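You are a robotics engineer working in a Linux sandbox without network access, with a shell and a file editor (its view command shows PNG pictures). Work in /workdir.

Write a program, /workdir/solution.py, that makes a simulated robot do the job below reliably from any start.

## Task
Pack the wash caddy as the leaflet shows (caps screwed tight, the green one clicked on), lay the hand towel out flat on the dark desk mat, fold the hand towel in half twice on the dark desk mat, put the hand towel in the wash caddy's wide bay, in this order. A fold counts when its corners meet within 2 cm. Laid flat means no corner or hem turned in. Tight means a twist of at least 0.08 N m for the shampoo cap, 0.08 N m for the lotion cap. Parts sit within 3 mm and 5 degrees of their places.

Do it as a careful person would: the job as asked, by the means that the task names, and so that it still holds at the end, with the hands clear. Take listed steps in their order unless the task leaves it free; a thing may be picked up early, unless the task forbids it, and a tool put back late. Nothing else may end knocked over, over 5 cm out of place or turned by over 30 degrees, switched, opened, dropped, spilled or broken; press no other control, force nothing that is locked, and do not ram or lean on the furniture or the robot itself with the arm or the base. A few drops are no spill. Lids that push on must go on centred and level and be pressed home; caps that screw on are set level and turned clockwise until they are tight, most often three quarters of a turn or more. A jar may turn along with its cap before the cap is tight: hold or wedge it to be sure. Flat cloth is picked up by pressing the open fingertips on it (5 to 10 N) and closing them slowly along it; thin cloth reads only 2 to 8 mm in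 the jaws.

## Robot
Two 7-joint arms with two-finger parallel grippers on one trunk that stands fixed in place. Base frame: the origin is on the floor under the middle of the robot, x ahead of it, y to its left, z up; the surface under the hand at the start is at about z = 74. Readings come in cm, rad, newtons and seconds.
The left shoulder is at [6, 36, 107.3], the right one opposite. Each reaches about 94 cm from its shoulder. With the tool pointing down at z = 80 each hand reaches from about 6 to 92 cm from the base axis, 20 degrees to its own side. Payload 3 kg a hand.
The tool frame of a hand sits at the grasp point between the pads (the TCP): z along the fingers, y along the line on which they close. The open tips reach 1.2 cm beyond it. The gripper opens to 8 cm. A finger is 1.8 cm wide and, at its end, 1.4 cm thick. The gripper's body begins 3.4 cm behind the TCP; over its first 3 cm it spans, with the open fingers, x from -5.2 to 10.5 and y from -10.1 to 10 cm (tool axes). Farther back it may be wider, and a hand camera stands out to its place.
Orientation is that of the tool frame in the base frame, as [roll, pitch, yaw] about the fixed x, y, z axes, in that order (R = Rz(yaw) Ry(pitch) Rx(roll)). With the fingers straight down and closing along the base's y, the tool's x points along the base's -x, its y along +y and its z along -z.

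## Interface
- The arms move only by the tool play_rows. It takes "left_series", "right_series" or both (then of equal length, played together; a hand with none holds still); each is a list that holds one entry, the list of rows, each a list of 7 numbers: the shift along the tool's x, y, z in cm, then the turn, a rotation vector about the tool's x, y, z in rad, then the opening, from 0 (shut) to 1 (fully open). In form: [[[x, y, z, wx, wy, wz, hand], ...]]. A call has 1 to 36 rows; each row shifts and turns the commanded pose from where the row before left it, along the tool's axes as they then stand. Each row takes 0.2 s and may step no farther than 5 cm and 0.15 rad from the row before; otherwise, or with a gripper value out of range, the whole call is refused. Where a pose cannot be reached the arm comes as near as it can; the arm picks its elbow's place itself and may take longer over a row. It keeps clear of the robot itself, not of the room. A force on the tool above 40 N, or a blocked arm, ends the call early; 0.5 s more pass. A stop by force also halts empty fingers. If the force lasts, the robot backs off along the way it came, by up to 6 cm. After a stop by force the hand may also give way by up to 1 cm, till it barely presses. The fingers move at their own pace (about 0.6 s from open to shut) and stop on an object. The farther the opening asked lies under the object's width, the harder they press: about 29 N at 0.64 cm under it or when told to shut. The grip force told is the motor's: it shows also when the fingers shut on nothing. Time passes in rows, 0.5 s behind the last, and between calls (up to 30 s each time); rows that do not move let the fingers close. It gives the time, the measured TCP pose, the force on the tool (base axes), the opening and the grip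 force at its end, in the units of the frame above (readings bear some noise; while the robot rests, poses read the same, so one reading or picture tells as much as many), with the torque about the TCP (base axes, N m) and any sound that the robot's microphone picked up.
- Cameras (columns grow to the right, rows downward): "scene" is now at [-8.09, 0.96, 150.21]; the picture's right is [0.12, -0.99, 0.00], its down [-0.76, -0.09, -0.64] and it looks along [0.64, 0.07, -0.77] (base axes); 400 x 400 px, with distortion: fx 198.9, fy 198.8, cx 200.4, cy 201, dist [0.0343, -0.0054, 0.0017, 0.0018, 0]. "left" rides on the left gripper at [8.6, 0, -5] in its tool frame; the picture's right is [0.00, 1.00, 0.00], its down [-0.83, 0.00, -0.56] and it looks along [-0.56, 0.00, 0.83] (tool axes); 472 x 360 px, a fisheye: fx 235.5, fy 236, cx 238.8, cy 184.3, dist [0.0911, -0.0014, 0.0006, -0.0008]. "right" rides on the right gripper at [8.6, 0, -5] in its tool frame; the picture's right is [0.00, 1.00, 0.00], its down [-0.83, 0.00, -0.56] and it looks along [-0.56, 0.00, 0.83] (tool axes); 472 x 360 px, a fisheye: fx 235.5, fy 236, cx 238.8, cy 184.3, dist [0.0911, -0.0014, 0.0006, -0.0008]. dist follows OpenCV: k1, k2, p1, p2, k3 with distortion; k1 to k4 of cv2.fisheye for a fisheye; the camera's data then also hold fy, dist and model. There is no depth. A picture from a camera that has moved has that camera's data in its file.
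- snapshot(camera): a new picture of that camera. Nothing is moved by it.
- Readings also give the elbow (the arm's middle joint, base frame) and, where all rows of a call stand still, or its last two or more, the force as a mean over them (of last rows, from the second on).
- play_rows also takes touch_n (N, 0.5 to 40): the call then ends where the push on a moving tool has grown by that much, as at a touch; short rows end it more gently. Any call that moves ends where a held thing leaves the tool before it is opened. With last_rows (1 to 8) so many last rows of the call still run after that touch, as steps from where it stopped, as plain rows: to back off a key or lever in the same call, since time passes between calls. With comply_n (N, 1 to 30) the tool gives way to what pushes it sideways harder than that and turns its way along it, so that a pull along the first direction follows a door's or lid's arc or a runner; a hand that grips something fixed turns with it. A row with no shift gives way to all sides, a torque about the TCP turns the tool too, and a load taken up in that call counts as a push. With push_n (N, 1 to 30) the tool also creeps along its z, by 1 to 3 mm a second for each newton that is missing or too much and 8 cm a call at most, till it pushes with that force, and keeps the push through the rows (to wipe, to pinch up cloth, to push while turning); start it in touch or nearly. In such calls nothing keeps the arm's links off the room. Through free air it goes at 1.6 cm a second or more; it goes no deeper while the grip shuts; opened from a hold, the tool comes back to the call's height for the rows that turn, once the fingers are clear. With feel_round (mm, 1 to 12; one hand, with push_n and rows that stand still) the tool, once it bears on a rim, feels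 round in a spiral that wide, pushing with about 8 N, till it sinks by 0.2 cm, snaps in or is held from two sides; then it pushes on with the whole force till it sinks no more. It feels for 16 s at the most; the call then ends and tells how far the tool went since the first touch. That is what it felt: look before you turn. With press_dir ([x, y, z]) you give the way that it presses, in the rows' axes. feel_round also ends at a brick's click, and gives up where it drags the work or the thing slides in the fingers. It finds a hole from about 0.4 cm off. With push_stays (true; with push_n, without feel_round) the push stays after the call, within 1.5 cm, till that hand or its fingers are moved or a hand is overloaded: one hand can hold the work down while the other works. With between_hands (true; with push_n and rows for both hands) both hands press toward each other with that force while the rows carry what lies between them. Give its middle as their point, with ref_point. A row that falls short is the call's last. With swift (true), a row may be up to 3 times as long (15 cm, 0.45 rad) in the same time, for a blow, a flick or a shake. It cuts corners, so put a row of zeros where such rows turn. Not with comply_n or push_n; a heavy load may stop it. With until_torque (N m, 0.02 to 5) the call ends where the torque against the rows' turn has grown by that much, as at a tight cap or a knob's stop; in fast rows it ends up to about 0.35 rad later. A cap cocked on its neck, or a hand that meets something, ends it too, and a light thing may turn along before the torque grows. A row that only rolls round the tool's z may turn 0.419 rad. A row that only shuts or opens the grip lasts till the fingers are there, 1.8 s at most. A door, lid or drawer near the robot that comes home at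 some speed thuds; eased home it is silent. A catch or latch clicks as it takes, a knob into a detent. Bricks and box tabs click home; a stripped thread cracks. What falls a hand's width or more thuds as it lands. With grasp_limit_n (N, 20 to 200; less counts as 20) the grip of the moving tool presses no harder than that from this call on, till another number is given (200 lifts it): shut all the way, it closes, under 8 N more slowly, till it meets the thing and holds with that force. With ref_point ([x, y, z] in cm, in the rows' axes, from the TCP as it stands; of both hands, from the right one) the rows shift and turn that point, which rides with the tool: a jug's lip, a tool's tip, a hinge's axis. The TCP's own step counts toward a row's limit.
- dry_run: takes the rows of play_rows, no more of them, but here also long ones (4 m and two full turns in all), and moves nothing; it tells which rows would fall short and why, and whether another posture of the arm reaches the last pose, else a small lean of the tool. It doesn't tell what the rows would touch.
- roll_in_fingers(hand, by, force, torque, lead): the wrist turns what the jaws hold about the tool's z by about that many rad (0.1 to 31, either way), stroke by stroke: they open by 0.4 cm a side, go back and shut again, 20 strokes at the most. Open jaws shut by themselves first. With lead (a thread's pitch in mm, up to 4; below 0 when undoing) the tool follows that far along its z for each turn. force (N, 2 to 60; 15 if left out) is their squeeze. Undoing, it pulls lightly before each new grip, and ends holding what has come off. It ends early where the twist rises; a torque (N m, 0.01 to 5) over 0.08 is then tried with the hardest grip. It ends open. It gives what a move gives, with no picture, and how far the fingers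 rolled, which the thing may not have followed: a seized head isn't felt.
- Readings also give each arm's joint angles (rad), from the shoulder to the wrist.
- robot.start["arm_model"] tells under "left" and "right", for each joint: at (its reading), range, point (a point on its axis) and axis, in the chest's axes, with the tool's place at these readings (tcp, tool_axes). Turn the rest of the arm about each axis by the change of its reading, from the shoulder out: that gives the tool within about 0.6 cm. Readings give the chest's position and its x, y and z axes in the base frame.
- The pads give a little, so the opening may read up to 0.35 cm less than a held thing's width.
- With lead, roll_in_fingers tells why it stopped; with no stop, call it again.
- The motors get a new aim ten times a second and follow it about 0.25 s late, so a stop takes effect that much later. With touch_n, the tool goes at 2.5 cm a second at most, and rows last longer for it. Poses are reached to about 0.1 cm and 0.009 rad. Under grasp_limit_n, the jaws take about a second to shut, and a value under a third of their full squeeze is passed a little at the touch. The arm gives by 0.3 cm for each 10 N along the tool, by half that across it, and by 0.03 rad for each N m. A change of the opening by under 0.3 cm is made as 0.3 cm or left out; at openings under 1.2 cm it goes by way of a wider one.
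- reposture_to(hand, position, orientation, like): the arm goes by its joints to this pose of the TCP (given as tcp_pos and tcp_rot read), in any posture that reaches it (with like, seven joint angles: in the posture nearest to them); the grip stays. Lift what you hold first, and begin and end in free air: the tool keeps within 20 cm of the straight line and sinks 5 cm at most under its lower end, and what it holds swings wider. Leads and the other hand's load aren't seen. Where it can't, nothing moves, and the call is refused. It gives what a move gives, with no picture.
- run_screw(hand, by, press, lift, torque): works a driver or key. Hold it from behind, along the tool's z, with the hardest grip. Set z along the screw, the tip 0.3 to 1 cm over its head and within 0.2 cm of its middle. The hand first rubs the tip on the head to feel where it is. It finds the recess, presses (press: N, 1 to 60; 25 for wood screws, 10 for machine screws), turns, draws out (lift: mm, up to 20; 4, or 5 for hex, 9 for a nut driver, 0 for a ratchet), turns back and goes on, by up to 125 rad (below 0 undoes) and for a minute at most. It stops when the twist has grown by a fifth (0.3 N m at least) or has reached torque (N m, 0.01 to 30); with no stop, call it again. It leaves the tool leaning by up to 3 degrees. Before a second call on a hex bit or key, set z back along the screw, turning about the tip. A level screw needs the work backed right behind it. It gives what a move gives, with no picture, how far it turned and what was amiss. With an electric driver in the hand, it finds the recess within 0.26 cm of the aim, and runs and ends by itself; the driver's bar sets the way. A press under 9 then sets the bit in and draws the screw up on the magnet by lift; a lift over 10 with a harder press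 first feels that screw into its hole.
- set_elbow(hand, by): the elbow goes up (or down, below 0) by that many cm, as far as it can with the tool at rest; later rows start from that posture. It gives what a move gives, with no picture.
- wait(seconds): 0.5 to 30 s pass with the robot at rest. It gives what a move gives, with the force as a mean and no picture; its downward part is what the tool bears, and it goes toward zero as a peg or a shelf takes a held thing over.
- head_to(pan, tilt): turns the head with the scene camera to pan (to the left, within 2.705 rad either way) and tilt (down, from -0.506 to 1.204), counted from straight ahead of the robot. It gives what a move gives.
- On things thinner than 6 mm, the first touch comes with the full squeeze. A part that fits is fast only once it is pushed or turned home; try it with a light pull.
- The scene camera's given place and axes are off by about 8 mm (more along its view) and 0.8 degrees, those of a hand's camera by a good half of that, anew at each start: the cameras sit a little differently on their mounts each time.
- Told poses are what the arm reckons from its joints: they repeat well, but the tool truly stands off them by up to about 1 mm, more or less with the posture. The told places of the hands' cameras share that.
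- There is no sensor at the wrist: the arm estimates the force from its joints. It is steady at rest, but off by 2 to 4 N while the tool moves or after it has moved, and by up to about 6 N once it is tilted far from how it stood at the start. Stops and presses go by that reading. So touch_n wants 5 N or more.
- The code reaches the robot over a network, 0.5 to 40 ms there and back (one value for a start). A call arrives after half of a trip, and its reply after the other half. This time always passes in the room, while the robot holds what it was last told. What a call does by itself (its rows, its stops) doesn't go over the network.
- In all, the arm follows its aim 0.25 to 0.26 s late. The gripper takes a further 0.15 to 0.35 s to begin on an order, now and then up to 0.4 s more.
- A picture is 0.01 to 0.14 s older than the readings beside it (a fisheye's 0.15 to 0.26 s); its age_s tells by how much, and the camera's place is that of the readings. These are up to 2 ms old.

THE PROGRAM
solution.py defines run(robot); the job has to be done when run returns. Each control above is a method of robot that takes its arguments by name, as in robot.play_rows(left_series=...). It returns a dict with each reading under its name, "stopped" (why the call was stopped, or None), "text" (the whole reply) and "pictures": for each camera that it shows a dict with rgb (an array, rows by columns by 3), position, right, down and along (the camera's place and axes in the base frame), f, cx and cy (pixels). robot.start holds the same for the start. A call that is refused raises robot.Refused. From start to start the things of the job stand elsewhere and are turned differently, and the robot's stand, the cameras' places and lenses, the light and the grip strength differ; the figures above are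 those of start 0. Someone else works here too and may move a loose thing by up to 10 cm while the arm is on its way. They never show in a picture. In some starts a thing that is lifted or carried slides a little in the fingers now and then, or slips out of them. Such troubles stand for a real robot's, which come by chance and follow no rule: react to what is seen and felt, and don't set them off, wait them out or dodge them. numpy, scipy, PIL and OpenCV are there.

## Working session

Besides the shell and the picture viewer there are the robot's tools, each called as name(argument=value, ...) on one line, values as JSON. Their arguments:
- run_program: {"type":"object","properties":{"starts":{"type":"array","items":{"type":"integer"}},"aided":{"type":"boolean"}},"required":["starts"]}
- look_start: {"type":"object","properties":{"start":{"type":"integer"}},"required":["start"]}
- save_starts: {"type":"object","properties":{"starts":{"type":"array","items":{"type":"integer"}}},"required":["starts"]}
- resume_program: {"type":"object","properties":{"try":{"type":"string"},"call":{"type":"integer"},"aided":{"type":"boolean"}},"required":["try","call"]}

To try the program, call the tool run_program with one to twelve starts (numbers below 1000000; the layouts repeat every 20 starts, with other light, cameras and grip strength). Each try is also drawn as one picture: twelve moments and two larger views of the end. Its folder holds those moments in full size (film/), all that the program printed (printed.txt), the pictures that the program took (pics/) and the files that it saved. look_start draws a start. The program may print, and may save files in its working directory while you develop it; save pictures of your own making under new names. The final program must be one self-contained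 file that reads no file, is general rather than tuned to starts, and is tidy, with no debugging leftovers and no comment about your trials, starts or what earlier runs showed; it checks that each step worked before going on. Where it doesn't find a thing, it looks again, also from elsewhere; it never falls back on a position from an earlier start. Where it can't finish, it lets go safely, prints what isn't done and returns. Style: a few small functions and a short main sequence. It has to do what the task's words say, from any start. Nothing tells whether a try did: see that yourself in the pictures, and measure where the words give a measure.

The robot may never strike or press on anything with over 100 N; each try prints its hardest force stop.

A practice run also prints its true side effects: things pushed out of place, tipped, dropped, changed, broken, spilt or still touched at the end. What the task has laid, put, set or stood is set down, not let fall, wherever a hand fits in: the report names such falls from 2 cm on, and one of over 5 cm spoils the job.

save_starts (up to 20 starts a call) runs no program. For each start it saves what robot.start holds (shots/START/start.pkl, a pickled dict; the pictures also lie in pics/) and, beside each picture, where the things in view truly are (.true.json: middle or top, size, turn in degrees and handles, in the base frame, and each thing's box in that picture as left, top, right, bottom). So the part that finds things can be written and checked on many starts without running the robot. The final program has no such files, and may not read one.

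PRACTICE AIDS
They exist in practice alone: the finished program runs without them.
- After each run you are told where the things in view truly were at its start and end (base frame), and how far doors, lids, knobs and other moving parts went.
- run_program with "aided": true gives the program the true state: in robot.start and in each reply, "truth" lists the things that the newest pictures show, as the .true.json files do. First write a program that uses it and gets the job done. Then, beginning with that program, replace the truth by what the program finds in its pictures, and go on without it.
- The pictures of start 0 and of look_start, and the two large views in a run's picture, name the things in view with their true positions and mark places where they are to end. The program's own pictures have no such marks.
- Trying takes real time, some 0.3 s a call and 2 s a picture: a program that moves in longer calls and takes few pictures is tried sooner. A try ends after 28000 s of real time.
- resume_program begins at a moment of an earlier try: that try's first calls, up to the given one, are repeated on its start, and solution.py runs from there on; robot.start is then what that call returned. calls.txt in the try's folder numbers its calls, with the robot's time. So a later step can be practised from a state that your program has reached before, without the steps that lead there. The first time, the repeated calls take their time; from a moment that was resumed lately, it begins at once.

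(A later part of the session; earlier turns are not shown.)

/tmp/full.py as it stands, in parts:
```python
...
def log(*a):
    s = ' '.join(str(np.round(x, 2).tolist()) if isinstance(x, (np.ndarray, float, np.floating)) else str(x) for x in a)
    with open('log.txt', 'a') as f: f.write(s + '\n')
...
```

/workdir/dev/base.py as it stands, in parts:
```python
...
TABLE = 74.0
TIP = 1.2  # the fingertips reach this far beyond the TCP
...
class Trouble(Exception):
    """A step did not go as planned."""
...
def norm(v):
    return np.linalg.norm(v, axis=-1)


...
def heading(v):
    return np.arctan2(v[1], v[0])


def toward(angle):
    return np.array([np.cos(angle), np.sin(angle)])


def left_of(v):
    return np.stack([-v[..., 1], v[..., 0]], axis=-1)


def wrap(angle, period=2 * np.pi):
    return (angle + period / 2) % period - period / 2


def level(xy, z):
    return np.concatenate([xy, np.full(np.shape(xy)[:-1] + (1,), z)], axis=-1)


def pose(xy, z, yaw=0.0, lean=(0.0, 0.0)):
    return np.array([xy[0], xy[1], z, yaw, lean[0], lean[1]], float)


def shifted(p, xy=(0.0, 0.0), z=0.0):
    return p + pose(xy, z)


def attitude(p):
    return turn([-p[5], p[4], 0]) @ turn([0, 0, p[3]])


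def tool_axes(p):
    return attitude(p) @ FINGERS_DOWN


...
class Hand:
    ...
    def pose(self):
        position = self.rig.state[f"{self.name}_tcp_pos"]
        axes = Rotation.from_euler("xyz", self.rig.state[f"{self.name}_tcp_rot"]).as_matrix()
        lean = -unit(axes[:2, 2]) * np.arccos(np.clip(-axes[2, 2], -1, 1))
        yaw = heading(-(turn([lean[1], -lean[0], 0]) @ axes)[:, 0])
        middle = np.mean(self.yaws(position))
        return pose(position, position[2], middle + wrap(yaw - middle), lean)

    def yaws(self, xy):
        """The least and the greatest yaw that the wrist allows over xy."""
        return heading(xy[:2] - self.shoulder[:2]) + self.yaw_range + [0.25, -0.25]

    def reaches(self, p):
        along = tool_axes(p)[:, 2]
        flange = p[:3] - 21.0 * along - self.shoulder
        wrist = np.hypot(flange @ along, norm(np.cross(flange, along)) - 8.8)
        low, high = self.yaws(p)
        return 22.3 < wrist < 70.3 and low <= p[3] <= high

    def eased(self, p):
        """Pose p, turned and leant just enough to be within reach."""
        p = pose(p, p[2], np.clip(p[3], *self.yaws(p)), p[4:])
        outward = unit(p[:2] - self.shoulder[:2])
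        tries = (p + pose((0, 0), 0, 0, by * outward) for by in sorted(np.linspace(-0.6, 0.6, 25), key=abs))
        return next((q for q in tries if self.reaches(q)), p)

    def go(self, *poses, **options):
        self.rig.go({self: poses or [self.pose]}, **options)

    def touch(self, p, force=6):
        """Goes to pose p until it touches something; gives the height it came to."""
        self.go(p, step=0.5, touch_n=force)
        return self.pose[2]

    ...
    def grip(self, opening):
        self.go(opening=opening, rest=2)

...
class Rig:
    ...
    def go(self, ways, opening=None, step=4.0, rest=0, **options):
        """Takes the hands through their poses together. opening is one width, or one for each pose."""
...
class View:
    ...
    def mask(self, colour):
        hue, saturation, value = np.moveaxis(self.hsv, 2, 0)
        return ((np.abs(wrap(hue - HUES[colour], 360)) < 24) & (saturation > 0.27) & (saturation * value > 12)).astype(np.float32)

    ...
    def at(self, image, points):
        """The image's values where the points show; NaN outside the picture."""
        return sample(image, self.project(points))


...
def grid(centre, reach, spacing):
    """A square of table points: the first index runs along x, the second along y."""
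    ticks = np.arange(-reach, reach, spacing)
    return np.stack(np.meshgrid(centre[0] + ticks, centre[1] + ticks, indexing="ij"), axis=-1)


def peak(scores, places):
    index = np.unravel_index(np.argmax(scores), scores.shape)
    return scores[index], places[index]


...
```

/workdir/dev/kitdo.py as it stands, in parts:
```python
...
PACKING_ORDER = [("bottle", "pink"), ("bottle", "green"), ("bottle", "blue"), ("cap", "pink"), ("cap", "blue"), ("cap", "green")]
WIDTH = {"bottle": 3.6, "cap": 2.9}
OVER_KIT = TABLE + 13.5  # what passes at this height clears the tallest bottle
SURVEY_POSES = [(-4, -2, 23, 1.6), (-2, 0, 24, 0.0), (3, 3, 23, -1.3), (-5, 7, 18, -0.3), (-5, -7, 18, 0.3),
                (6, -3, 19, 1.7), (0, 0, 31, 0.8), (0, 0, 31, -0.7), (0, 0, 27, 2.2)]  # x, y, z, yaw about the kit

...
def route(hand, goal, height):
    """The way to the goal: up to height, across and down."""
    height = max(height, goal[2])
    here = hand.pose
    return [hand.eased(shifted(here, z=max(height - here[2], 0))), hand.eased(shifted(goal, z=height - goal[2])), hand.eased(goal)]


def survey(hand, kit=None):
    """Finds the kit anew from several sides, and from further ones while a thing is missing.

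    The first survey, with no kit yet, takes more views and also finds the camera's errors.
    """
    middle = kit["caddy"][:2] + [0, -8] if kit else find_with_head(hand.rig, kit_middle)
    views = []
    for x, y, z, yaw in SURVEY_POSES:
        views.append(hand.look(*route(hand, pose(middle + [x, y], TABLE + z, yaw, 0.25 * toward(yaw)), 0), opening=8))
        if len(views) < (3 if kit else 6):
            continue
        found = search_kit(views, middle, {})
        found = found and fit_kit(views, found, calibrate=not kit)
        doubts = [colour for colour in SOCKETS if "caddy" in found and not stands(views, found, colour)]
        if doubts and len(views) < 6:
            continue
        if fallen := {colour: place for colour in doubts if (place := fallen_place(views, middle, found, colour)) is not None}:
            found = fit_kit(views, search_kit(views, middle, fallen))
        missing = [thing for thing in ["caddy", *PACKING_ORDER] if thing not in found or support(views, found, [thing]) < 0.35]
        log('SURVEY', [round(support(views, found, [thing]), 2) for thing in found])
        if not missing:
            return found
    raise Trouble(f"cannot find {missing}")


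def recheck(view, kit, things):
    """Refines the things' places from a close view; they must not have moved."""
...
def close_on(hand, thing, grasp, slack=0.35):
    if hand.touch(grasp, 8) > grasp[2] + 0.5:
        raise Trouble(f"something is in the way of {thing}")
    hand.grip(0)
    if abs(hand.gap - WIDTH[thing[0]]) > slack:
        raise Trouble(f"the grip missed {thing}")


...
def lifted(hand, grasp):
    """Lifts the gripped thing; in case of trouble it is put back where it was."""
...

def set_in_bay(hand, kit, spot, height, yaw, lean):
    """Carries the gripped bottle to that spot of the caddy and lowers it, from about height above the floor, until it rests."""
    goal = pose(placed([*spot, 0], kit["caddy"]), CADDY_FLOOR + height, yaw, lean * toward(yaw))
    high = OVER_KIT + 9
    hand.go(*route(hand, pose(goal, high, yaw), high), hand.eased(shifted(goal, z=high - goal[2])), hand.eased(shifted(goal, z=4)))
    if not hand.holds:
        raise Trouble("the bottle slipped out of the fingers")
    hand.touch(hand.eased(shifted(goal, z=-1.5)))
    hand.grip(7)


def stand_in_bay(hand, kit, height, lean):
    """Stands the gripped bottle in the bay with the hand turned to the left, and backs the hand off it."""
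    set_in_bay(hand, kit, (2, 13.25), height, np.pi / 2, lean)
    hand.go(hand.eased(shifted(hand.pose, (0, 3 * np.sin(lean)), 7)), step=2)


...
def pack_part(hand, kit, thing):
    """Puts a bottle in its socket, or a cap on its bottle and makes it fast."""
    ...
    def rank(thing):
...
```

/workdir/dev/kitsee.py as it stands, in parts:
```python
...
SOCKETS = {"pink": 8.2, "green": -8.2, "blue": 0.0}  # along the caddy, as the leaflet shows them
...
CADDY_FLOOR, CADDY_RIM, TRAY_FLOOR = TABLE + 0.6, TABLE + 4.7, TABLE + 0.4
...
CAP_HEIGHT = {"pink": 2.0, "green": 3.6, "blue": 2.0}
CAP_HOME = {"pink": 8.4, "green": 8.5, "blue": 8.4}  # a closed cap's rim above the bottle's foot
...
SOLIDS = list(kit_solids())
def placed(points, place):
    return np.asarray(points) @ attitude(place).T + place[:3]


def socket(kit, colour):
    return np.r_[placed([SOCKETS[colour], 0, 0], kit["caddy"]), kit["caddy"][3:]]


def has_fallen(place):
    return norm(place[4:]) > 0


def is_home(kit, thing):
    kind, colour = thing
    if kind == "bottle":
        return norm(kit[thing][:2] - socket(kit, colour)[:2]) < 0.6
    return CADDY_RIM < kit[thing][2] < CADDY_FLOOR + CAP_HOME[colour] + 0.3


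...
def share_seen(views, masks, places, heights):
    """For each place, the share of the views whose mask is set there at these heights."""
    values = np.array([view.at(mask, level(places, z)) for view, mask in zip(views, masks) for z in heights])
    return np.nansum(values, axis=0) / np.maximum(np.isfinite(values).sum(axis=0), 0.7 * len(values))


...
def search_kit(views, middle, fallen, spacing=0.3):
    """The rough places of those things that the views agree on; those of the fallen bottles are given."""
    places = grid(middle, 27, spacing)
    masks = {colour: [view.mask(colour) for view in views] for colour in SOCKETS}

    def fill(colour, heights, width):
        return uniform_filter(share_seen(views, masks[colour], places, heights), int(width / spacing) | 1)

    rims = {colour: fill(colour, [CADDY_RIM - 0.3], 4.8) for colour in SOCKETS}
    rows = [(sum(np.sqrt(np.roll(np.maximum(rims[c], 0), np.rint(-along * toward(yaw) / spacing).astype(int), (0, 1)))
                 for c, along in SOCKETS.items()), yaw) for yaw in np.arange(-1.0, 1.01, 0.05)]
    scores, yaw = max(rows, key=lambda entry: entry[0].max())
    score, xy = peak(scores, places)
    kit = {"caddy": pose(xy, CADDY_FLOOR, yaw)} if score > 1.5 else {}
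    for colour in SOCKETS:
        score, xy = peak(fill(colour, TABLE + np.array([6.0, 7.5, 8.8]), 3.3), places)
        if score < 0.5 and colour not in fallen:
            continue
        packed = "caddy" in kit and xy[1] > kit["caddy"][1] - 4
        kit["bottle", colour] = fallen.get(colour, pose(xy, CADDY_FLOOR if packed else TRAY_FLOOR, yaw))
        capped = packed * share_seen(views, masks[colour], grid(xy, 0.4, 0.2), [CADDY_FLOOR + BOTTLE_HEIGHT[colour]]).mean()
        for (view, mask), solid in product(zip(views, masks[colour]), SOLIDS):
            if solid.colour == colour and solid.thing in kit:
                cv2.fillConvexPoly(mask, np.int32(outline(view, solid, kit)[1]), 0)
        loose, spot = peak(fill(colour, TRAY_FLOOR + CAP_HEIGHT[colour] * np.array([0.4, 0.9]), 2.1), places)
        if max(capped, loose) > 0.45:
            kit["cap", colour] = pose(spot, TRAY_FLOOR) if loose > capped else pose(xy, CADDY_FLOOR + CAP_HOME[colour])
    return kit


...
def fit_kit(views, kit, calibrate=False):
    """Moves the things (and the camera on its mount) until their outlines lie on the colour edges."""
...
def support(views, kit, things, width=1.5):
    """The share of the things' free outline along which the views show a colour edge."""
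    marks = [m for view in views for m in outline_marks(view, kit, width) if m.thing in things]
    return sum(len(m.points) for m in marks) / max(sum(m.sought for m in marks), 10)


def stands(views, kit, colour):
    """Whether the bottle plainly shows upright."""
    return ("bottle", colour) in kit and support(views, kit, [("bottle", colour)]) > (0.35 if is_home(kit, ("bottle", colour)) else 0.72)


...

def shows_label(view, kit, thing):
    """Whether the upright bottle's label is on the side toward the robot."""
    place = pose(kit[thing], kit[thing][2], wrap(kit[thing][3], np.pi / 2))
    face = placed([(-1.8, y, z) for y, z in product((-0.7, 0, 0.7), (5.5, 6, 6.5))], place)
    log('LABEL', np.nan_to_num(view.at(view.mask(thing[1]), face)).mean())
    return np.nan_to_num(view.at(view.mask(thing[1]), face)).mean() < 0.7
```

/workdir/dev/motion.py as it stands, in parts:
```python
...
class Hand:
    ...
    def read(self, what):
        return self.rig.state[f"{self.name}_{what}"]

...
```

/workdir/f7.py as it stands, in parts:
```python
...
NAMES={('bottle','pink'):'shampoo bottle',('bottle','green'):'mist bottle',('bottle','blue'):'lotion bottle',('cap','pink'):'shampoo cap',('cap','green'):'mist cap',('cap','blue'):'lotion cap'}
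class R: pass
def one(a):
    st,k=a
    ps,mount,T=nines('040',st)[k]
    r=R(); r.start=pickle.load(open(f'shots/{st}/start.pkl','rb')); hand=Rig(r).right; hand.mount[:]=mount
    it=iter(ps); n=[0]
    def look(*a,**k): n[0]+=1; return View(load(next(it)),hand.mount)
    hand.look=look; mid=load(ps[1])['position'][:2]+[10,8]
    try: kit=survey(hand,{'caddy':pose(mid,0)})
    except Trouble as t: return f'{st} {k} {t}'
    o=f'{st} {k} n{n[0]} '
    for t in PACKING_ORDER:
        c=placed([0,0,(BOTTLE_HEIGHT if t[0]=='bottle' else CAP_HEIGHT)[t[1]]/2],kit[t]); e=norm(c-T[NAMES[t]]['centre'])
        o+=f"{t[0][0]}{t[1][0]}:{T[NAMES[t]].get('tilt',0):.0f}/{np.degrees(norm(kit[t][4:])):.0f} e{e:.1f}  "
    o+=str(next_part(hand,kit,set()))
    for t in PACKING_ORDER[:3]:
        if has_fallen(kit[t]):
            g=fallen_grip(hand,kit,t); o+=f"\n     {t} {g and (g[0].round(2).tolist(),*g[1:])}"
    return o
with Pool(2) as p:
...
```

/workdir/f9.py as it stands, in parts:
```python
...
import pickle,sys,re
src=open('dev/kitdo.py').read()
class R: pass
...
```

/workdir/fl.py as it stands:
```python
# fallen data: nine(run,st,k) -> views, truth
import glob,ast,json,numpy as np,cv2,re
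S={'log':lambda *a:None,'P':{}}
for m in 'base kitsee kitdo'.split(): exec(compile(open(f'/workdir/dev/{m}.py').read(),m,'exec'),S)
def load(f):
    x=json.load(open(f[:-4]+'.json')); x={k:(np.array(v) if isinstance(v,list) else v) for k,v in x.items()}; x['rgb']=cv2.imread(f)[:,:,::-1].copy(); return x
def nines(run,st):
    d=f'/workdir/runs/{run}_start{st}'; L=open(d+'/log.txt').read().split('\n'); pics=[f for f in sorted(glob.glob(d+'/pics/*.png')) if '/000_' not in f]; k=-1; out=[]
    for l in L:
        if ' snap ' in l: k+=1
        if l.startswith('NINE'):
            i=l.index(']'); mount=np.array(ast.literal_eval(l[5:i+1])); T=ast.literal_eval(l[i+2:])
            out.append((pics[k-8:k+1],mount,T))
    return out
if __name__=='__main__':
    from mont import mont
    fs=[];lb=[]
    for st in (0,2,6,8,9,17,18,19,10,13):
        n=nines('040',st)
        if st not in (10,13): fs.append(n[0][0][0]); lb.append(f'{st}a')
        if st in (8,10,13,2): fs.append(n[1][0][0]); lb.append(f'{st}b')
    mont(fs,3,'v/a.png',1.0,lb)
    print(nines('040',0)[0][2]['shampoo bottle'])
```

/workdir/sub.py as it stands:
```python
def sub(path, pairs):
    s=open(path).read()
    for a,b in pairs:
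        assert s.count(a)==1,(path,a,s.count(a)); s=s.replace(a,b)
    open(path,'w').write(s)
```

```bash
cd /workdir && cp dev/kitsee.py dev/kitsee_045.py && cp dev/kitdo.py dev/kitdo_045.py && python3 - <<'E'
from sub import sub
s=open('dev/kitsee.py').read()
a=s.index('def stands('); b=s.index('def shows_label')
s=s[:a]+'''def stands(views, kit, thing):
    """Whether the thing plainly shows upright."""
    return thing in kit and support(views, kit, [thing]) > (0.35 if is_home(kit, thing) else 0.76)


def lying(centre, length, yaw, lean=np.pi / 2):
    """The place of a thing of that length that has tipped by lean toward yaw."""
    p = pose((0, 0), 0, yaw, lean * toward(yaw))
    return np.r_[centre - length / 2 * attitude(p)[:, 2], p[3:]]


def fallen_bottle_guesses(views, middle, kit, colour):
    """The bottle along the longest lump of its colour, either way round."""
    places, heights = grid(middle, 27, 0.5), np.arange(TABLE, TABLE + 12, 0.5)
    masks = [cv2.morphologyEx(view.mask(colour), cv2.MORPH_CLOSE, np.ones((35, 35))) for view in views]  # closed over the label
    beside_socket = norm(places - socket(kit, colour)[:2]) > 3
    filled = uniform_filter(np.dstack([share_seen(views, masks, places, [z]) * beside_socket for z in heights]), 7, mode="constant")

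    def lump(yaw, lean):
        step = np.rint(lying(0, 12, yaw, lean)[:3]).astype(int)
        return filled + np.roll(filled, step, (0, 1, 2)) + np.roll(filled, -step, (0, 1, 2))

    yaw, lean = max(product(np.arange(0, 6.2, 0.26), (0.4, 0.7, 1.1, 1.5)), key=lambda way: lump(*way).max())
    centre = peak(lump(yaw, lean), np.stack([level(places, z) for z in heights], axis=2))[1]
    return [lying(centre, 8.8, yaw, lean), lying(centre, 8.8, yaw + np.pi, np.pi - lean)]


def hollow_end_down(views, place, length):
    """The place of a lying cap, turned round if its top proves darker than its foot."""
    ends = placed([(0, 0, 0), (0, 0, length)], place)
    foot, top = np.nanmin([view.at(view.hsv[..., 2], ends + [0, 0, 0.5]) for view in views], axis=0)
    log('HOLLOW', foot, top)
    return place if foot < top else lying(ends.mean(axis=0), length, heading(-place[4:]))


def fallen_place(views, middle, kit, thing):
    """The thing's place if it fits the views better lying or leaning than upright, or None."""
    kind, colour = thing
    if kind == "bottle":
        guesses = fallen_bottle_guesses(views, middle, kit, colour)
    else:
        guesses = [lying(kit[thing][:3] + [0, 0, 1.45], CAP_HEIGHT[colour], yaw) for yaw in (0, 0.8, 1.6, 2.4) if thing in kit]
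    fits = [fit_kit(views, {"caddy": kit["caddy"], thing: guess}) for guess in guesses]
    scores = [support(views, fit, [thing]) * (0.15 < norm(fit[thing][4:]) < 2.1) for fit in fits]
    log('FALLEN', thing, np.array(scores), support(views, kit, [thing]), [fit[thing].round(2).tolist() for fit in fits])
    if max(scores, default=0) > max(0.6 if kind == "bottle" else 0.76, support(views, kit, [thing])):
        place = fits[np.argmax(scores)][thing]
        return place if kind == "bottle" else hollow_end_down(views, place, CAP_HEIGHT[colour])


def with_fallen(views, middle, kit):
    """The kit with the true places of those things that have fallen over."""
    fallen = {}
    for thing in product(("bottle", "cap"), SOCKETS):
        if not stands(views, kit, thing) and (place := fallen_place(views, middle, kit, thing)) is not None:
            fallen[thing] = place
            kit = fit_kit(views, search_kit(views, middle, fallen))
    return kit


'''+s[b:]
open('dev/kitsee.py','w').write(s)
sub('dev/kitsee.py',[('those of the fallen bottles are given','those of the fallen ones are given'),
('score < 0.5 and colour not in fallen','score < 0.5 and ("bottle", colour) not in fallen'),
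('fallen.get(colour, pose','fallen.get(("bottle", colour), pose'),
('''pose(xy, CADDY_FLOOR + CAP_HOME[colour])
    return kit
''','''pose(xy, CADDY_FLOOR + CAP_HOME[colour])
    return kit | fallen
''')])
sub('dev/kitdo.py',[('''        doubts = [colour for colour in SOCKETS if "caddy" in found and not stands(views, found, colour)]
        if doubts and len(views) < 6:
            continue
        if fallen := {colour: place for colour in doubts if (place := fallen_place(views, middle, found, colour)) is not None}:
            found = fit_kit(views, search_kit(views, middle, fallen))
''','''        if "caddy" in found and len(views) >= 6:
            found = with_fallen(views, middle, found)
        elif not all(stands(views, found, thing) for thing in PACKING_ORDER if "caddy" in found):
            continue
'''),
])
s=open('dev/kitdo.py').read(); print(s[s.index('def set_in_bay'):])
E
sed -i "s/for t in PACKING_ORDER\[:3\]:/for t in PACKING_ORDER:/; s/^class R: pass/class R: pass\nS['log']=lambda *a: print(*a) if a[0]=='HOLLOW' else 0/" f7.py
```

```text
def set_in_bay(hand, kit, spot, height, yaw, lean):
    """Carries the gripped bottle to that spot of the caddy and lowers it, from about height above the floor, until it rests."""
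    goal = pose(placed([*spot, 0], kit["caddy"]), CADDY_FLOOR + height, yaw, lean * toward(yaw))
    high = OVER_KIT + 9
    hand.go(*route(hand, pose(goal, high, yaw), high), hand.eased(shifted(goal, z=high - goal[2])), hand.eased(shifted(goal, z=4)))
    if not hand.holds:
        raise Trouble("the bottle slipped out of the fingers")
    hand.touch(hand.eased(shifted(goal, z=-1.5)))
    hand.grip(7)


def stand_in_bay(hand, kit, height, lean):
    """Stands the gripped bottle in the bay with the hand turned to the left, and backs the hand off it."""
    set_in_bay(hand, kit, (2, 13.25), height, np.pi / 2, lean)
    hand.go(hand.eased(shifted(hand.pose, (0, 3 * np.sin(lean)), 7)), step=2)


def obstacles(kit):
    """Points of what the hand must keep off: the kit, the caddy's rim and the leaflet, wall and table around it."""
    rim = level(np.vstack([np.linspace(a, b, 20) for a, b in combinations(product((-13.5, 13.5), (-4.7, 4.7)), 2)]), 4.1)
    leaflet = [(18 + 0.36 * z, y, z) for y, z in product(range(-11, 12), range(26))]
    wall = list(product(range(-30, 30), [-35.5], range(0, 26, 2)))
    table = level(grid((0, -10), 35, 2.0), -0.2).reshape(-1, 3)
    room = placed(np.vstack([rim, leaflet, wall, table]), kit["caddy"])
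    return np.vstack([room, *(placed(solid.points, kit[solid.thing]) for solid in SOLIDS)])


def has_room(p, points):
    """Whether the fingers, the hand's body and its camera can come down to pose p between these points."""
    x, y, z = ((points - p[:3]) @ tool_axes(p)).T
    fingers = (np.abs(x) < 1.1) & (np.abs(np.abs(y) - 3.4) < 0.9) & (z < TIP + 0.1)
    body = ((np.abs(x) < 3.5) & (np.abs(y) < 10.3)) | ((np.abs(x - 2.6) < 8.2) & (np.abs(y) < 3.5))
    return not np.any(fingers | (body & (z < -3.2)))


def fallen_grip(hand, kit, thing):
    """The plainest grip with room across a fallen bottle, or None: its pose, height on the bottle, side and pitch.

    With side 1 the camera is over the bottle's neck; the pitch leans the wrist toward the neck.
    """
    points = obstacles(kit)
    choices = product((7.3, 4.4, 1.8), (1, -1), (0.1, 0.3, 0.6), (0, 0.2, -0.2, 0.35, -0.35), (0, 0.25, -0.25, 0.45, -0.45))
    for height, side, pitch, roll, skew in sorted(choices, key=lambda c: (c[0] < 7 or c[1] < 0) / 2 + np.abs(c[2:]).sum()):
        point, neckward = placed([0, 0, height], kit[thing]), toward(heading(kit[thing][4:]) + skew)
        yaw = np.mean(hand.yaws(point))
        grasp = pose(point, point[2], yaw + wrap(heading(-side * neckward) - yaw), pitch * neckward + roll * left_of(neckward))
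        grasp[:3] -= TIP * tool_axes(grasp)[:, 2]
        if hand.reaches(grasp) and has_room(grasp, points):
            return grasp, height, side, pitch


def raise_bottle(hand, kit, thing):
    """Stands a fallen bottle up in the bay, or lays it there if the grip doesn't allow that."""
    if not (grip := fallen_grip(hand, kit, thing)):
        raise Trouble(f"there is no room to grip the fallen {thing}")
    grasp, height, side, pitch = grip
    slant = norm(kit[thing][4:]) - pitch  # of the bottle against the fingers
    log('RAISE', grasp, height, side, pitch, slant)
    hover = np.r_[grasp[:3] - 7 * tool_axes(grasp)[:, 2], grasp[3:]]
    other = hand.rig.left
    other.go(*route(other, pose((45, kit["caddy"][1] + 75), TABLE + 32), 0))
    recheck(hand.look(*route(hand, hover, OVER_KIT + TIP), opening=5.5), kit, [thing])
    close_on(hand, thing, grasp, 0.8)
    with lifted(hand, grasp):
        if height > 7 and (side > 0 or slant < 0.6) and hand.gap < WIDTH["bottle"] + 0.2:
            stand_in_bay(hand, kit, height + TIP * np.cos(slant), side * min(slant - 0.1, 1.4))
        else:
            set_in_bay(hand, kit, BAY, 3.0, 0.0, side * (slant - np.pi / 2))


def pack_part(hand, kit, thing):
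    """Puts a bottle in its socket, or a cap on its bottle and makes it fast."""
    snaps, resting = hand.rig.snaps, kit[thing][2] > CADDY_RIM
    grasp, view = grip_part(hand, kit, thing)
    if resting:
        ease_in(hand, shifted(grasp, z=-2), grasp[2] - kit[thing][2] + CADDY_FLOOR + CAP_HOME[thing[1]] + 1.1)
    else:
        with lifted(hand, grasp):
            if thing[0] == "cap":
                put_cap_on(hand, kit, thing)
            elif shows_label(view, kit, thing):
                insert_bottle(hand, kit, thing)
            else:
                stand_in_bay(hand, kit, grasp[2] - kit[thing][2], 0.25)  # which gives it a quarter turn
    if thing == ("cap", "green"):
        hand.press(30 if resting else 25, 12)
        if hand.rig.snaps == snaps and not resting:
            raise Trouble("the green cap did not click")
    elif thing[0] == "cap":
        screw_tight(hand)
        square_up(hand, kit, thing[1])


def next_part(hand, kit, loose):
    """What to pack next, or None; among the bottles, one that is in the way goes first."""
    todo = [thing for thing in PACKING_ORDER if thing in loose or not is_home(kit, thing)]

    def rank(thing):
        if thing[0] == "cap":
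            return 5
        if kit[thing][1] > kit["caddy"][1] + 4:
            return 0
        if has_fallen(kit[thing]):
            return 1 if fallen_grip(hand, kit, thing) else 4
        return 2 if thing[1] == "green" and norm(kit[thing][:2] - kit[todo[0]][:2]) < 7.5 else 3

    return min(todo, key=rank, default=None)


def pack_caddy(rig):
    hand, loose = rig.right, {thing for thing in PACKING_ORDER if thing[0] == "cap"}
    kit = survey(hand)
    for _ in range(20):
        spy_kit(hand, kit)
        thing = next_part(hand, kit, loose)
        if thing is None:
            return kit
        try:
            (raise_bottle if has_fallen(kit[thing]) else pack_part)(hand, kit, thing)
            loose.discard(thing)
        except Trouble as trouble:
            print("trying again:", trouble); log('TROUBLE', trouble)
        hand.withdraw(OVER_KIT + 3)
        kit = survey(hand, kit)
    raise Trouble(f"{thing} could not be packed")
```

```bash
cd /workdir && python3 - <<'E'
from sub import sub
s=open('dev/kitdo.py').read()
a=s.index('def set_in_bay'); b=s.index('def pack_part')
s=s[:a]+'''def in_bay(kit, height, yaw, lean):
    return pose(placed([2, 13.25, 0], kit["caddy"]), CADDY_FLOOR + height, yaw, lean * toward(yaw))


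def put_down(hand, goal):
    """Carries the gripped thing to about that pose, lowers it until it rests and backs the hand off it."""
    high = OVER_KIT + 9
    hand.go(*route(hand, pose(goal, high, goal[3]), high), *(hand.eased(shifted(goal, z=by)) for by in (high - goal[2], 3)))
    hand.touch(hand.eased(shifted(goal, z=-1.5)))
    hand.grip(7)
    hand.go(hand.eased(shifted(hand.pose, 2 * goal[4:], 7)), step=2)


def obstacles(kit):
    """Points of what the hand must keep off: the kit, the caddy's rim and the leaflet, wall and table around it."""
    rim = level(np.vstack([np.linspace(a, b, 20) for a, b in combinations(product((-13.5, 13.5), (-4.7, 4.7)), 2)]), 4.1)
    leaflet = [(18 + 0.36 * z, y, z) for y, z in product(range(-11, 12), range(26))]
    wall = list(product(range(-30, 30), [-35.5], range(0, 26, 2)))
    table = level(grid((0, -10), 35, 1.0), -0.3).reshape(-1, 3)
    room = placed(np.vstack([rim, leaflet, wall, table]), kit["caddy"])
    return np.vstack([room, *(placed(solid.points, kit[solid.thing]) for solid in SOLIDS if solid.thing in kit)])


def has_room(p, points):
    """Whether the fingers, the hand's body and its camera can come down to pose p between these points."""
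    x, y, z = ((points - p[:3]) @ tool_axes(p)).T
    fingers = (np.abs(x) < 1.1) & (np.abs(np.abs(y) - 3.4) < 0.9) & (z < TIP + 0.1)
    body = ((np.abs(x) < 3.5) & (np.abs(y) < 10.3)) | ((np.abs(x - 2.6) < 8.0) & (np.abs(y) < 3.5))
    return not np.any(fingers | (body & (z < -3.2)))


def fallen_grip(hand, kit, thing):
    """The plainest grip with room across a fallen thing, or None: its pose, height on the thing, side and pitch.

    With side 1 the camera is over the thing's top; the pitch leans the wrist toward the top.
    """
    points = obstacles(kit)
    heights = (7.3, 4.4, 1.8) if thing[0] == "bottle" else (CAP_HEIGHT[thing[1]] - 0.9,)
    choices = product(heights, (1, -1), (0.1, 0.3, 0.6), (0, 0.2, -0.2, 0.35, -0.35), (0, 0.25, -0.25, 0.45, -0.45))
    for height, side, pitch, roll, skew in sorted(choices, key=lambda c: (c[:2] != (heights[0], 1)) / 2 + np.abs(c[2:]).sum()):
        point, topward = placed([0, 0, height], kit[thing]), toward(heading(kit[thing][4:]) + skew)
        yaw = np.mean(hand.yaws(point))
        grasp = pose(point, point[2], yaw + wrap(heading(-side * topward) - yaw), pitch * topward + roll * left_of(topward))
        grasp[:3] -= OFF_AXIS[thing[0]] * tool_axes(grasp)[:, 2]
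        if hand.reaches(grasp) and has_room(grasp, points):
            return grasp, height, side, pitch


def raised_pose(hand, kit, thing, height, side, pitch):
    """Where the hand is to stand the gripped thing in the bay; if this grip can't, it lays it there for a better one."""
    kind, slant = thing[0], norm(kit[thing][4:]) - pitch
    points = obstacles({other: place for other, place in kit.items() if other != thing})
    for tilt in SELF_RIGHTING_TILTS[kind]:
        lean = side * (slant - tilt)
        goal = in_bay(kit, height * np.cos(tilt) + WIDTH[kind] / 2 * np.sin(tilt) + OFF_AXIS[kind] * np.cos(lean), np.pi / 2, lean)
        if lean < 1.42 and has_room(goal, points) and hand.gap < WIDTH[kind] + 0.2:
            return goal
    return in_bay(kit, WIDTH[kind] / 2 + OFF_AXIS[kind], 0.0, side * (slant - np.pi / 2))


def raise_fallen(hand, kit, thing):
    if not (grip := fallen_grip(hand, kit, thing)):
        raise Trouble(f"there is no room to grip the fallen {thing}")
    grasp, *manner = grip
    log('RAISE', grasp, manner)
    other = hand.rig.left
    other.go(*route(other, pose((45, kit["caddy"][1] + 75), TABLE + 32), 0))
    hover = np.r_[grasp[:3] - 7 * tool_axes(grasp)[:, 2], grasp[3:]]
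    recheck(hand.look(*route(hand, hover, OVER_KIT + TIP), opening=5.5), kit, [thing])
    close_on(hand, thing, grasp, 0.8)
    with lifted(hand, grasp):
        log('GOAL', raised_pose(hand, kit, thing, *manner))
        put_down(hand, raised_pose(hand, kit, thing, *manner))


'''+s[b:]
open('dev/kitdo.py','w').write(s)
sub('dev/kitdo.py',[
('stand_in_bay(hand, kit, grasp[2] - kit[thing][2], 0.25)  # which gives it a quarter turn','put_down(hand, in_bay(kit, grasp[2] - kit[thing][2], np.pi / 2, 0.25))  # a quarter turn brings on the next side'),
('''WIDTH = {"bottle": 3.6, "cap": 2.9}
''','''WIDTH = {"bottle": 3.6, "cap": 2.9}
OFF_AXIS = {"bottle": 1.2, "cap": 0.4}  # a fallen thing is gripped this far above its axis
SELF_RIGHTING_TILTS = {"bottle": (0.1, 0.2), "cap": (0.2, 0.35, 0.5, 0.65, 0.75)}
'''),
('''among the bottles, one that is in the way goes first."""''','''bottles go before caps, and of each those that are in the way go first."""'''),
('''        if thing[0] == "cap":
            return 5
        if kit[thing][1] > kit["caddy"][1] + 4:''','''        if kit[thing][1] > kit["caddy"][1] + 4:'''),
('min(todo, key=rank, default=None)','min(todo, key=lambda thing: (thing[0] == "cap", rank(thing)), default=None)'),
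('''            (raise_bottle if has_fallen(kit[thing]) else pack_part)(hand, kit, thing)
            loose.discard(thing)
''','''            if has_fallen(kit[thing]):
                raise_fallen(hand, kit, thing)
            else:
                pack_part(hand, kit, thing)
                loose.discard(thing)
'''),
])
s=open('f7.py').read()
s=s.replace('''g=fallen_grip(hand,kit,t); o+=f"\\n     {t} {g and (g[0].round(2).tolist(),*g[1:])}"''','''g=fallen_grip(hand,kit,t); hand.rig.state['right_finger_gap']=2.8; o+=f"\\n     {t} h{np.degrees(heading(kit[t][4:])):.0f} {g and (g[0].round(2).tolist(),*g[1:],raised_pose(hand,kit,t,*g[1:]).round(2).tolist())}"''')
open('f7.py','w').write(s)
E
python3 f7.py | cut -c1-150
```

```text
HOLLOW 59.374084 46.726055
HOLLOW 38.52756 71.92253
HOLLOW 23.86569 88.75783
0 0 n6 bp:90/90 e0.3  bg:0/0 e0.2  bb:0/0 e0.2  cp:0/0 e0.2  cb:0/0 e0.2  cg:0/0 e0.2  ('bottle', 'pink')
     ('bottle', 'pink') h-108 ([42.01, -36.13, 77.82, 1.26, -0.03, -0.1], 7.3, 1, 0.1, [55.44, -3.74, 82.27, 1.57, 0.0, 1.38])
0 1 n6 bp:90/90 e0.3  bg:0/0 e0.2  bb:0/0 e0.2  cp:0/0 e0.2  cb:0/0 e0.2  cg:0/0 e0.2  ('bottle', 'pink')
     ('bottle', 'pink') h-108 ([42.02, -36.13, 77.83, 1.26, -0.03, -0.1], 7.3, 1, 0.1, [55.43, -3.74, 82.28, 1.57, 0.0, 1.37])
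2 0 n6 bp:0/0 e0.1  bg:0/0 e0.2  bb:85/85 e0.2  cp:0/0 e0.2  cb:0/0 e0.1  cg:0/0 e0.1  ('bottle', 'blue')
     ('bottle', 'blue') h-69 ([57.27, -41.67, 78.2, 1.93, 0.04, -0.09], 7.3, 1, 0.1, [55.38, -8.66, 82.39, 1.57, 0.0, 1.28])
2 1 n6 bp:0/0 e0.2  bg:0/0 e0.2  bb:85/85 e0.2  cp:0/0 e0.2  cb:0/0 e0.1  cg:0/0 e0.1  ('bottle', 'blue')
     ('bottle', 'blue') h-69 ([57.29, -41.67, 78.22, 1.93, 0.04, -0.09], 7.3, 1, 0.1, [55.38, -8.67, 82.39, 1.57, 0.0, 1.28])
4 0 n3 bp:0/0 e0.1  bg:0/0 e0.1  bb:0/0 e0.2  cp:0/0 e0.2  cb:0/0 e0.1  cg:0/0 e0.2  ('bottle', 'green')
4 1 n3 bp:0/0 e0.1  bg:0/0 e0.2  bb:0/0 e0.2  cp:0/0 e0.2  cb:0/0 e0.1  cg:0/0 e0.2  ('bottle', 'green')
6 0 n6 bp:84/84 e0.1  bg:0/0 e0.1  bb:0/0 e0.1  cp:0/0 e0.2  cb:0/0 e0.1  cg:0/0 e0.2  ('bottle', 'green')
     ('bottle', 'pink') h65 None
6 1 n6 bp:84/84 e0.1  bg:0/0 e0.1  bb:0/0 e0.1  cp:0/0 e0.2  cb:0/0 e0.1  cg:0/0 e0.1  ('bottle', 'green')
     ('bottle', 'pink') h65 None
8 0 n6 bp:0/0 e0.1  bg:0/0 e0.1  bb:90/90 e0.1  cp:0/0 e0.1  cb:0/0 e0.1  cg:0/0 e0.1  ('bottle', 'blue')
     ('bottle', 'blue') h-86 ([71.81, -46.05, 77.13, 1.64, 0.01, -0.1], 7.3, 1, 0.1, [55.5, -13.45, 82.29, 1.57, 0.0, 1.37])
8 1 n6 bp:0/0 e0.1  bg:0/0 e0.1  bb:90/89 e0.1  cp:0/0 e0.1  cb:90/92 e0.1  cg:0/0 e0.1  ('bottle', 'blue')
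     ('bottle', 'blue') h-87 ([71.8, -46.05, 77.15, 1.63, 0.01, -0.1], 7.3, 1, 0.1, [55.51, -13.47, 82.29, 1.57, 0.0, 1.36])
     ('cap', 'blue') h70 ([42.2, -37.37, 76.35, 1.22, 0.03, 0.09], 1.1, -1, 0.1, [55.51, -13.47, 76.45, 0.0, 0.06, 0.0])
9 0 n6 bp:90/89 e0.2  bg:30/30 e0.2  bb:0/0 e0.2  cp:0/0 e0.2  cb:0/0 e0.2  cg:0/0 e0.2  ('bottle', 'pink')
     ('bottle', 'pink') h0 ([38.78, -33.15, 77.57, 0.0, 0.1, 0.0], 7.3, -1, 0.1, [45.39, -8.66, 77.6, 0.0, 0.12, 0.0])
     ('bottle', 'green') h0 ([48.14, -32.93, 82.97, 3.15, 0.1, 0.0], 7.3, 1, 0.1, [45.39, -8.66, 83.18, 1.57, 0.0, 0.32])
9 1 n6 bp:90/89 e0.3  bg:30/29 e0.3  bb:0/0 e0.2  cp:0/0 e0.2  cb:0/0 e0.2  cg:0/0 e0.2  ('bottle', 'pink')
     ('bottle', 'pink') h0 ([38.84, -33.23, 77.63, 0.0, 0.1, 0.0], 7.3, -1, 0.1, [45.46, -8.72, 77.6, 0.0, 0.12, 0.0])
     ('bottle', 'green') h1 ([48.16, -32.98, 83.07, 3.16, 0.1, 0.0], 7.3, 1, 0.1, [45.46, -8.72, 83.19, 1.57, 0.0, 0.31])
10 0 n6 bp:0/0 e0.1  bg:33/32 e0.2  bb:0/0 e0.1  cp:0/0 e0.1  cb:0/0 e0.1  cg:0/0 e0.1  ('bottle', 'green')
     ('bottle', 'green') h-3 ([58.49, -37.24, 82.91, 3.09, 0.1, -0.01], 7.3, 1, 0.1, [55.6, -13.66, 83.16, 1.57, 0.0, 0.36])
10 1 n6 bp:0/0 e0.1  bg:33/32 e0.3  bb:0/0 e0.1  cp:0/0 e0.2  cb:90/89 e0.1  cg:0/0 e0.1  ('bottle', 'green')
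     ('bottle', 'green') h-3 ([58.51, -37.22, 82.88, 3.09, 0.1, -0.0], 7.3, 1, 0.1, [55.59, -13.64, 83.16, 1.57, 0.0, 0.37])
     ('cap', 'blue') h-71 ([42.24, -44.74, 76.31, 1.9, 0.03, -0.09], 1.1, 1, 0.1, [55.59, -13.64, 76.63, 1.57, 0.0, 0.8])
13 0 n3 bp:0/0 e0.1  bg:0/0 e0.1  bb:0/0 e0.1  cp:0/0 e0.1  cb:0/0 e0.2  cg:0/0 e0.1  ('bottle', 'green')
13 1 n6 bp:0/0 e0.1  bg:0/0 e0.2  bb:0/0 e0.1  cp:0/0 e0.2  cb:90/88 e0.2  cg:0/0 e0.1  ('bottle', 'green')
     ('cap', 'blue') h13 None
17 0 n6 bp:0/0 e0.1  bg:0/0 e0.1  bb:90/90 e0.1  cp:0/0 e0.1  cb:0/0 e0.1  cg:0/0 e0.1  ('bottle', 'blue')
     ('bottle', 'blue') h-118 ([56.49, -45.8, 77.51, 1.09, -0.05, -0.09], 7.3, 1, 0.1, [55.65, -13.53, 82.28, 1.57, 0.0, 1.37])
17 1 n6 bp:0/0 e0.1  bg:0/0 e0.1  bb:90/90 e0.1  cp:0/0 e0.1  cb:0/0 e0.1  cg:0/0 e0.1  ('bottle', 'blue')
     ('bottle', 'blue') h-117 ([56.51, -45.81, 77.42, 1.09, -0.05, -0.09], 7.3, 1, 0.1, [55.65, -13.53, 82.27, 1.57, 0.0, 1.38])
18 0 n6 bp:23/22 e0.2  bg:0/0 e0.2  bb:0/0 e0.2  cp:0/0 e0.2  cb:0/0 e0.2  cg:0/0 e0.2  ('bottle', 'pink')
     ('bottle', 'pink') h90 ([49.68, -36.71, 83.27, -1.56, -0.0, 0.1], 7.3, 1, 0.1, [55.37, -18.53, 83.22, 1.57, 0.0, 0.19])
18 1 n6 bp:23/22 e0.2  bg:0/0 e0.2  bb:0/0 e0.2  cp:0/0 e0.2  cb:0/0 e0.2  cg:0/0 e0.2  ('bottle', 'pink')
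     ('bottle', 'pink') h90 ([49.69, -36.69, 83.26, -1.57, -0.0, 0.1], 7.3, 1, 0.1, [55.38, -18.52, 83.22, 1.57, 0.0, 0.19])
19 0 n6 bp:0/0 e0.0  bg:90/89 e0.2  bb:0/0 e0.1  cp:0/0 e0.1  cb:0/0 e0.1  cg:0/0 e0.1  ('bottle', 'green')
     ('bottle', 'green') h-123 ([54.16, -55.56, 77.45, 1.0, 0.11, -0.19], 7.3, 1, 0.1, [60.59, -23.68, 82.29, 1.57, 0.0, 1.36])
19 1 n6 bp:0/0 e0.0  bg:90/89 e0.2  bb:0/0 e0.1  cp:0/0 e0.1  cb:0/0 e0.1  cg:0/0 e0.1  ('bottle', 'green')
     ('bottle', 'green') h-123 ([54.19, -55.54, 77.45, 1.0, 0.11, -0.19], 7.3, 1, 0.1, [60.6, -23.68, 82.29, 1.57, 0.0, 1.36])
```

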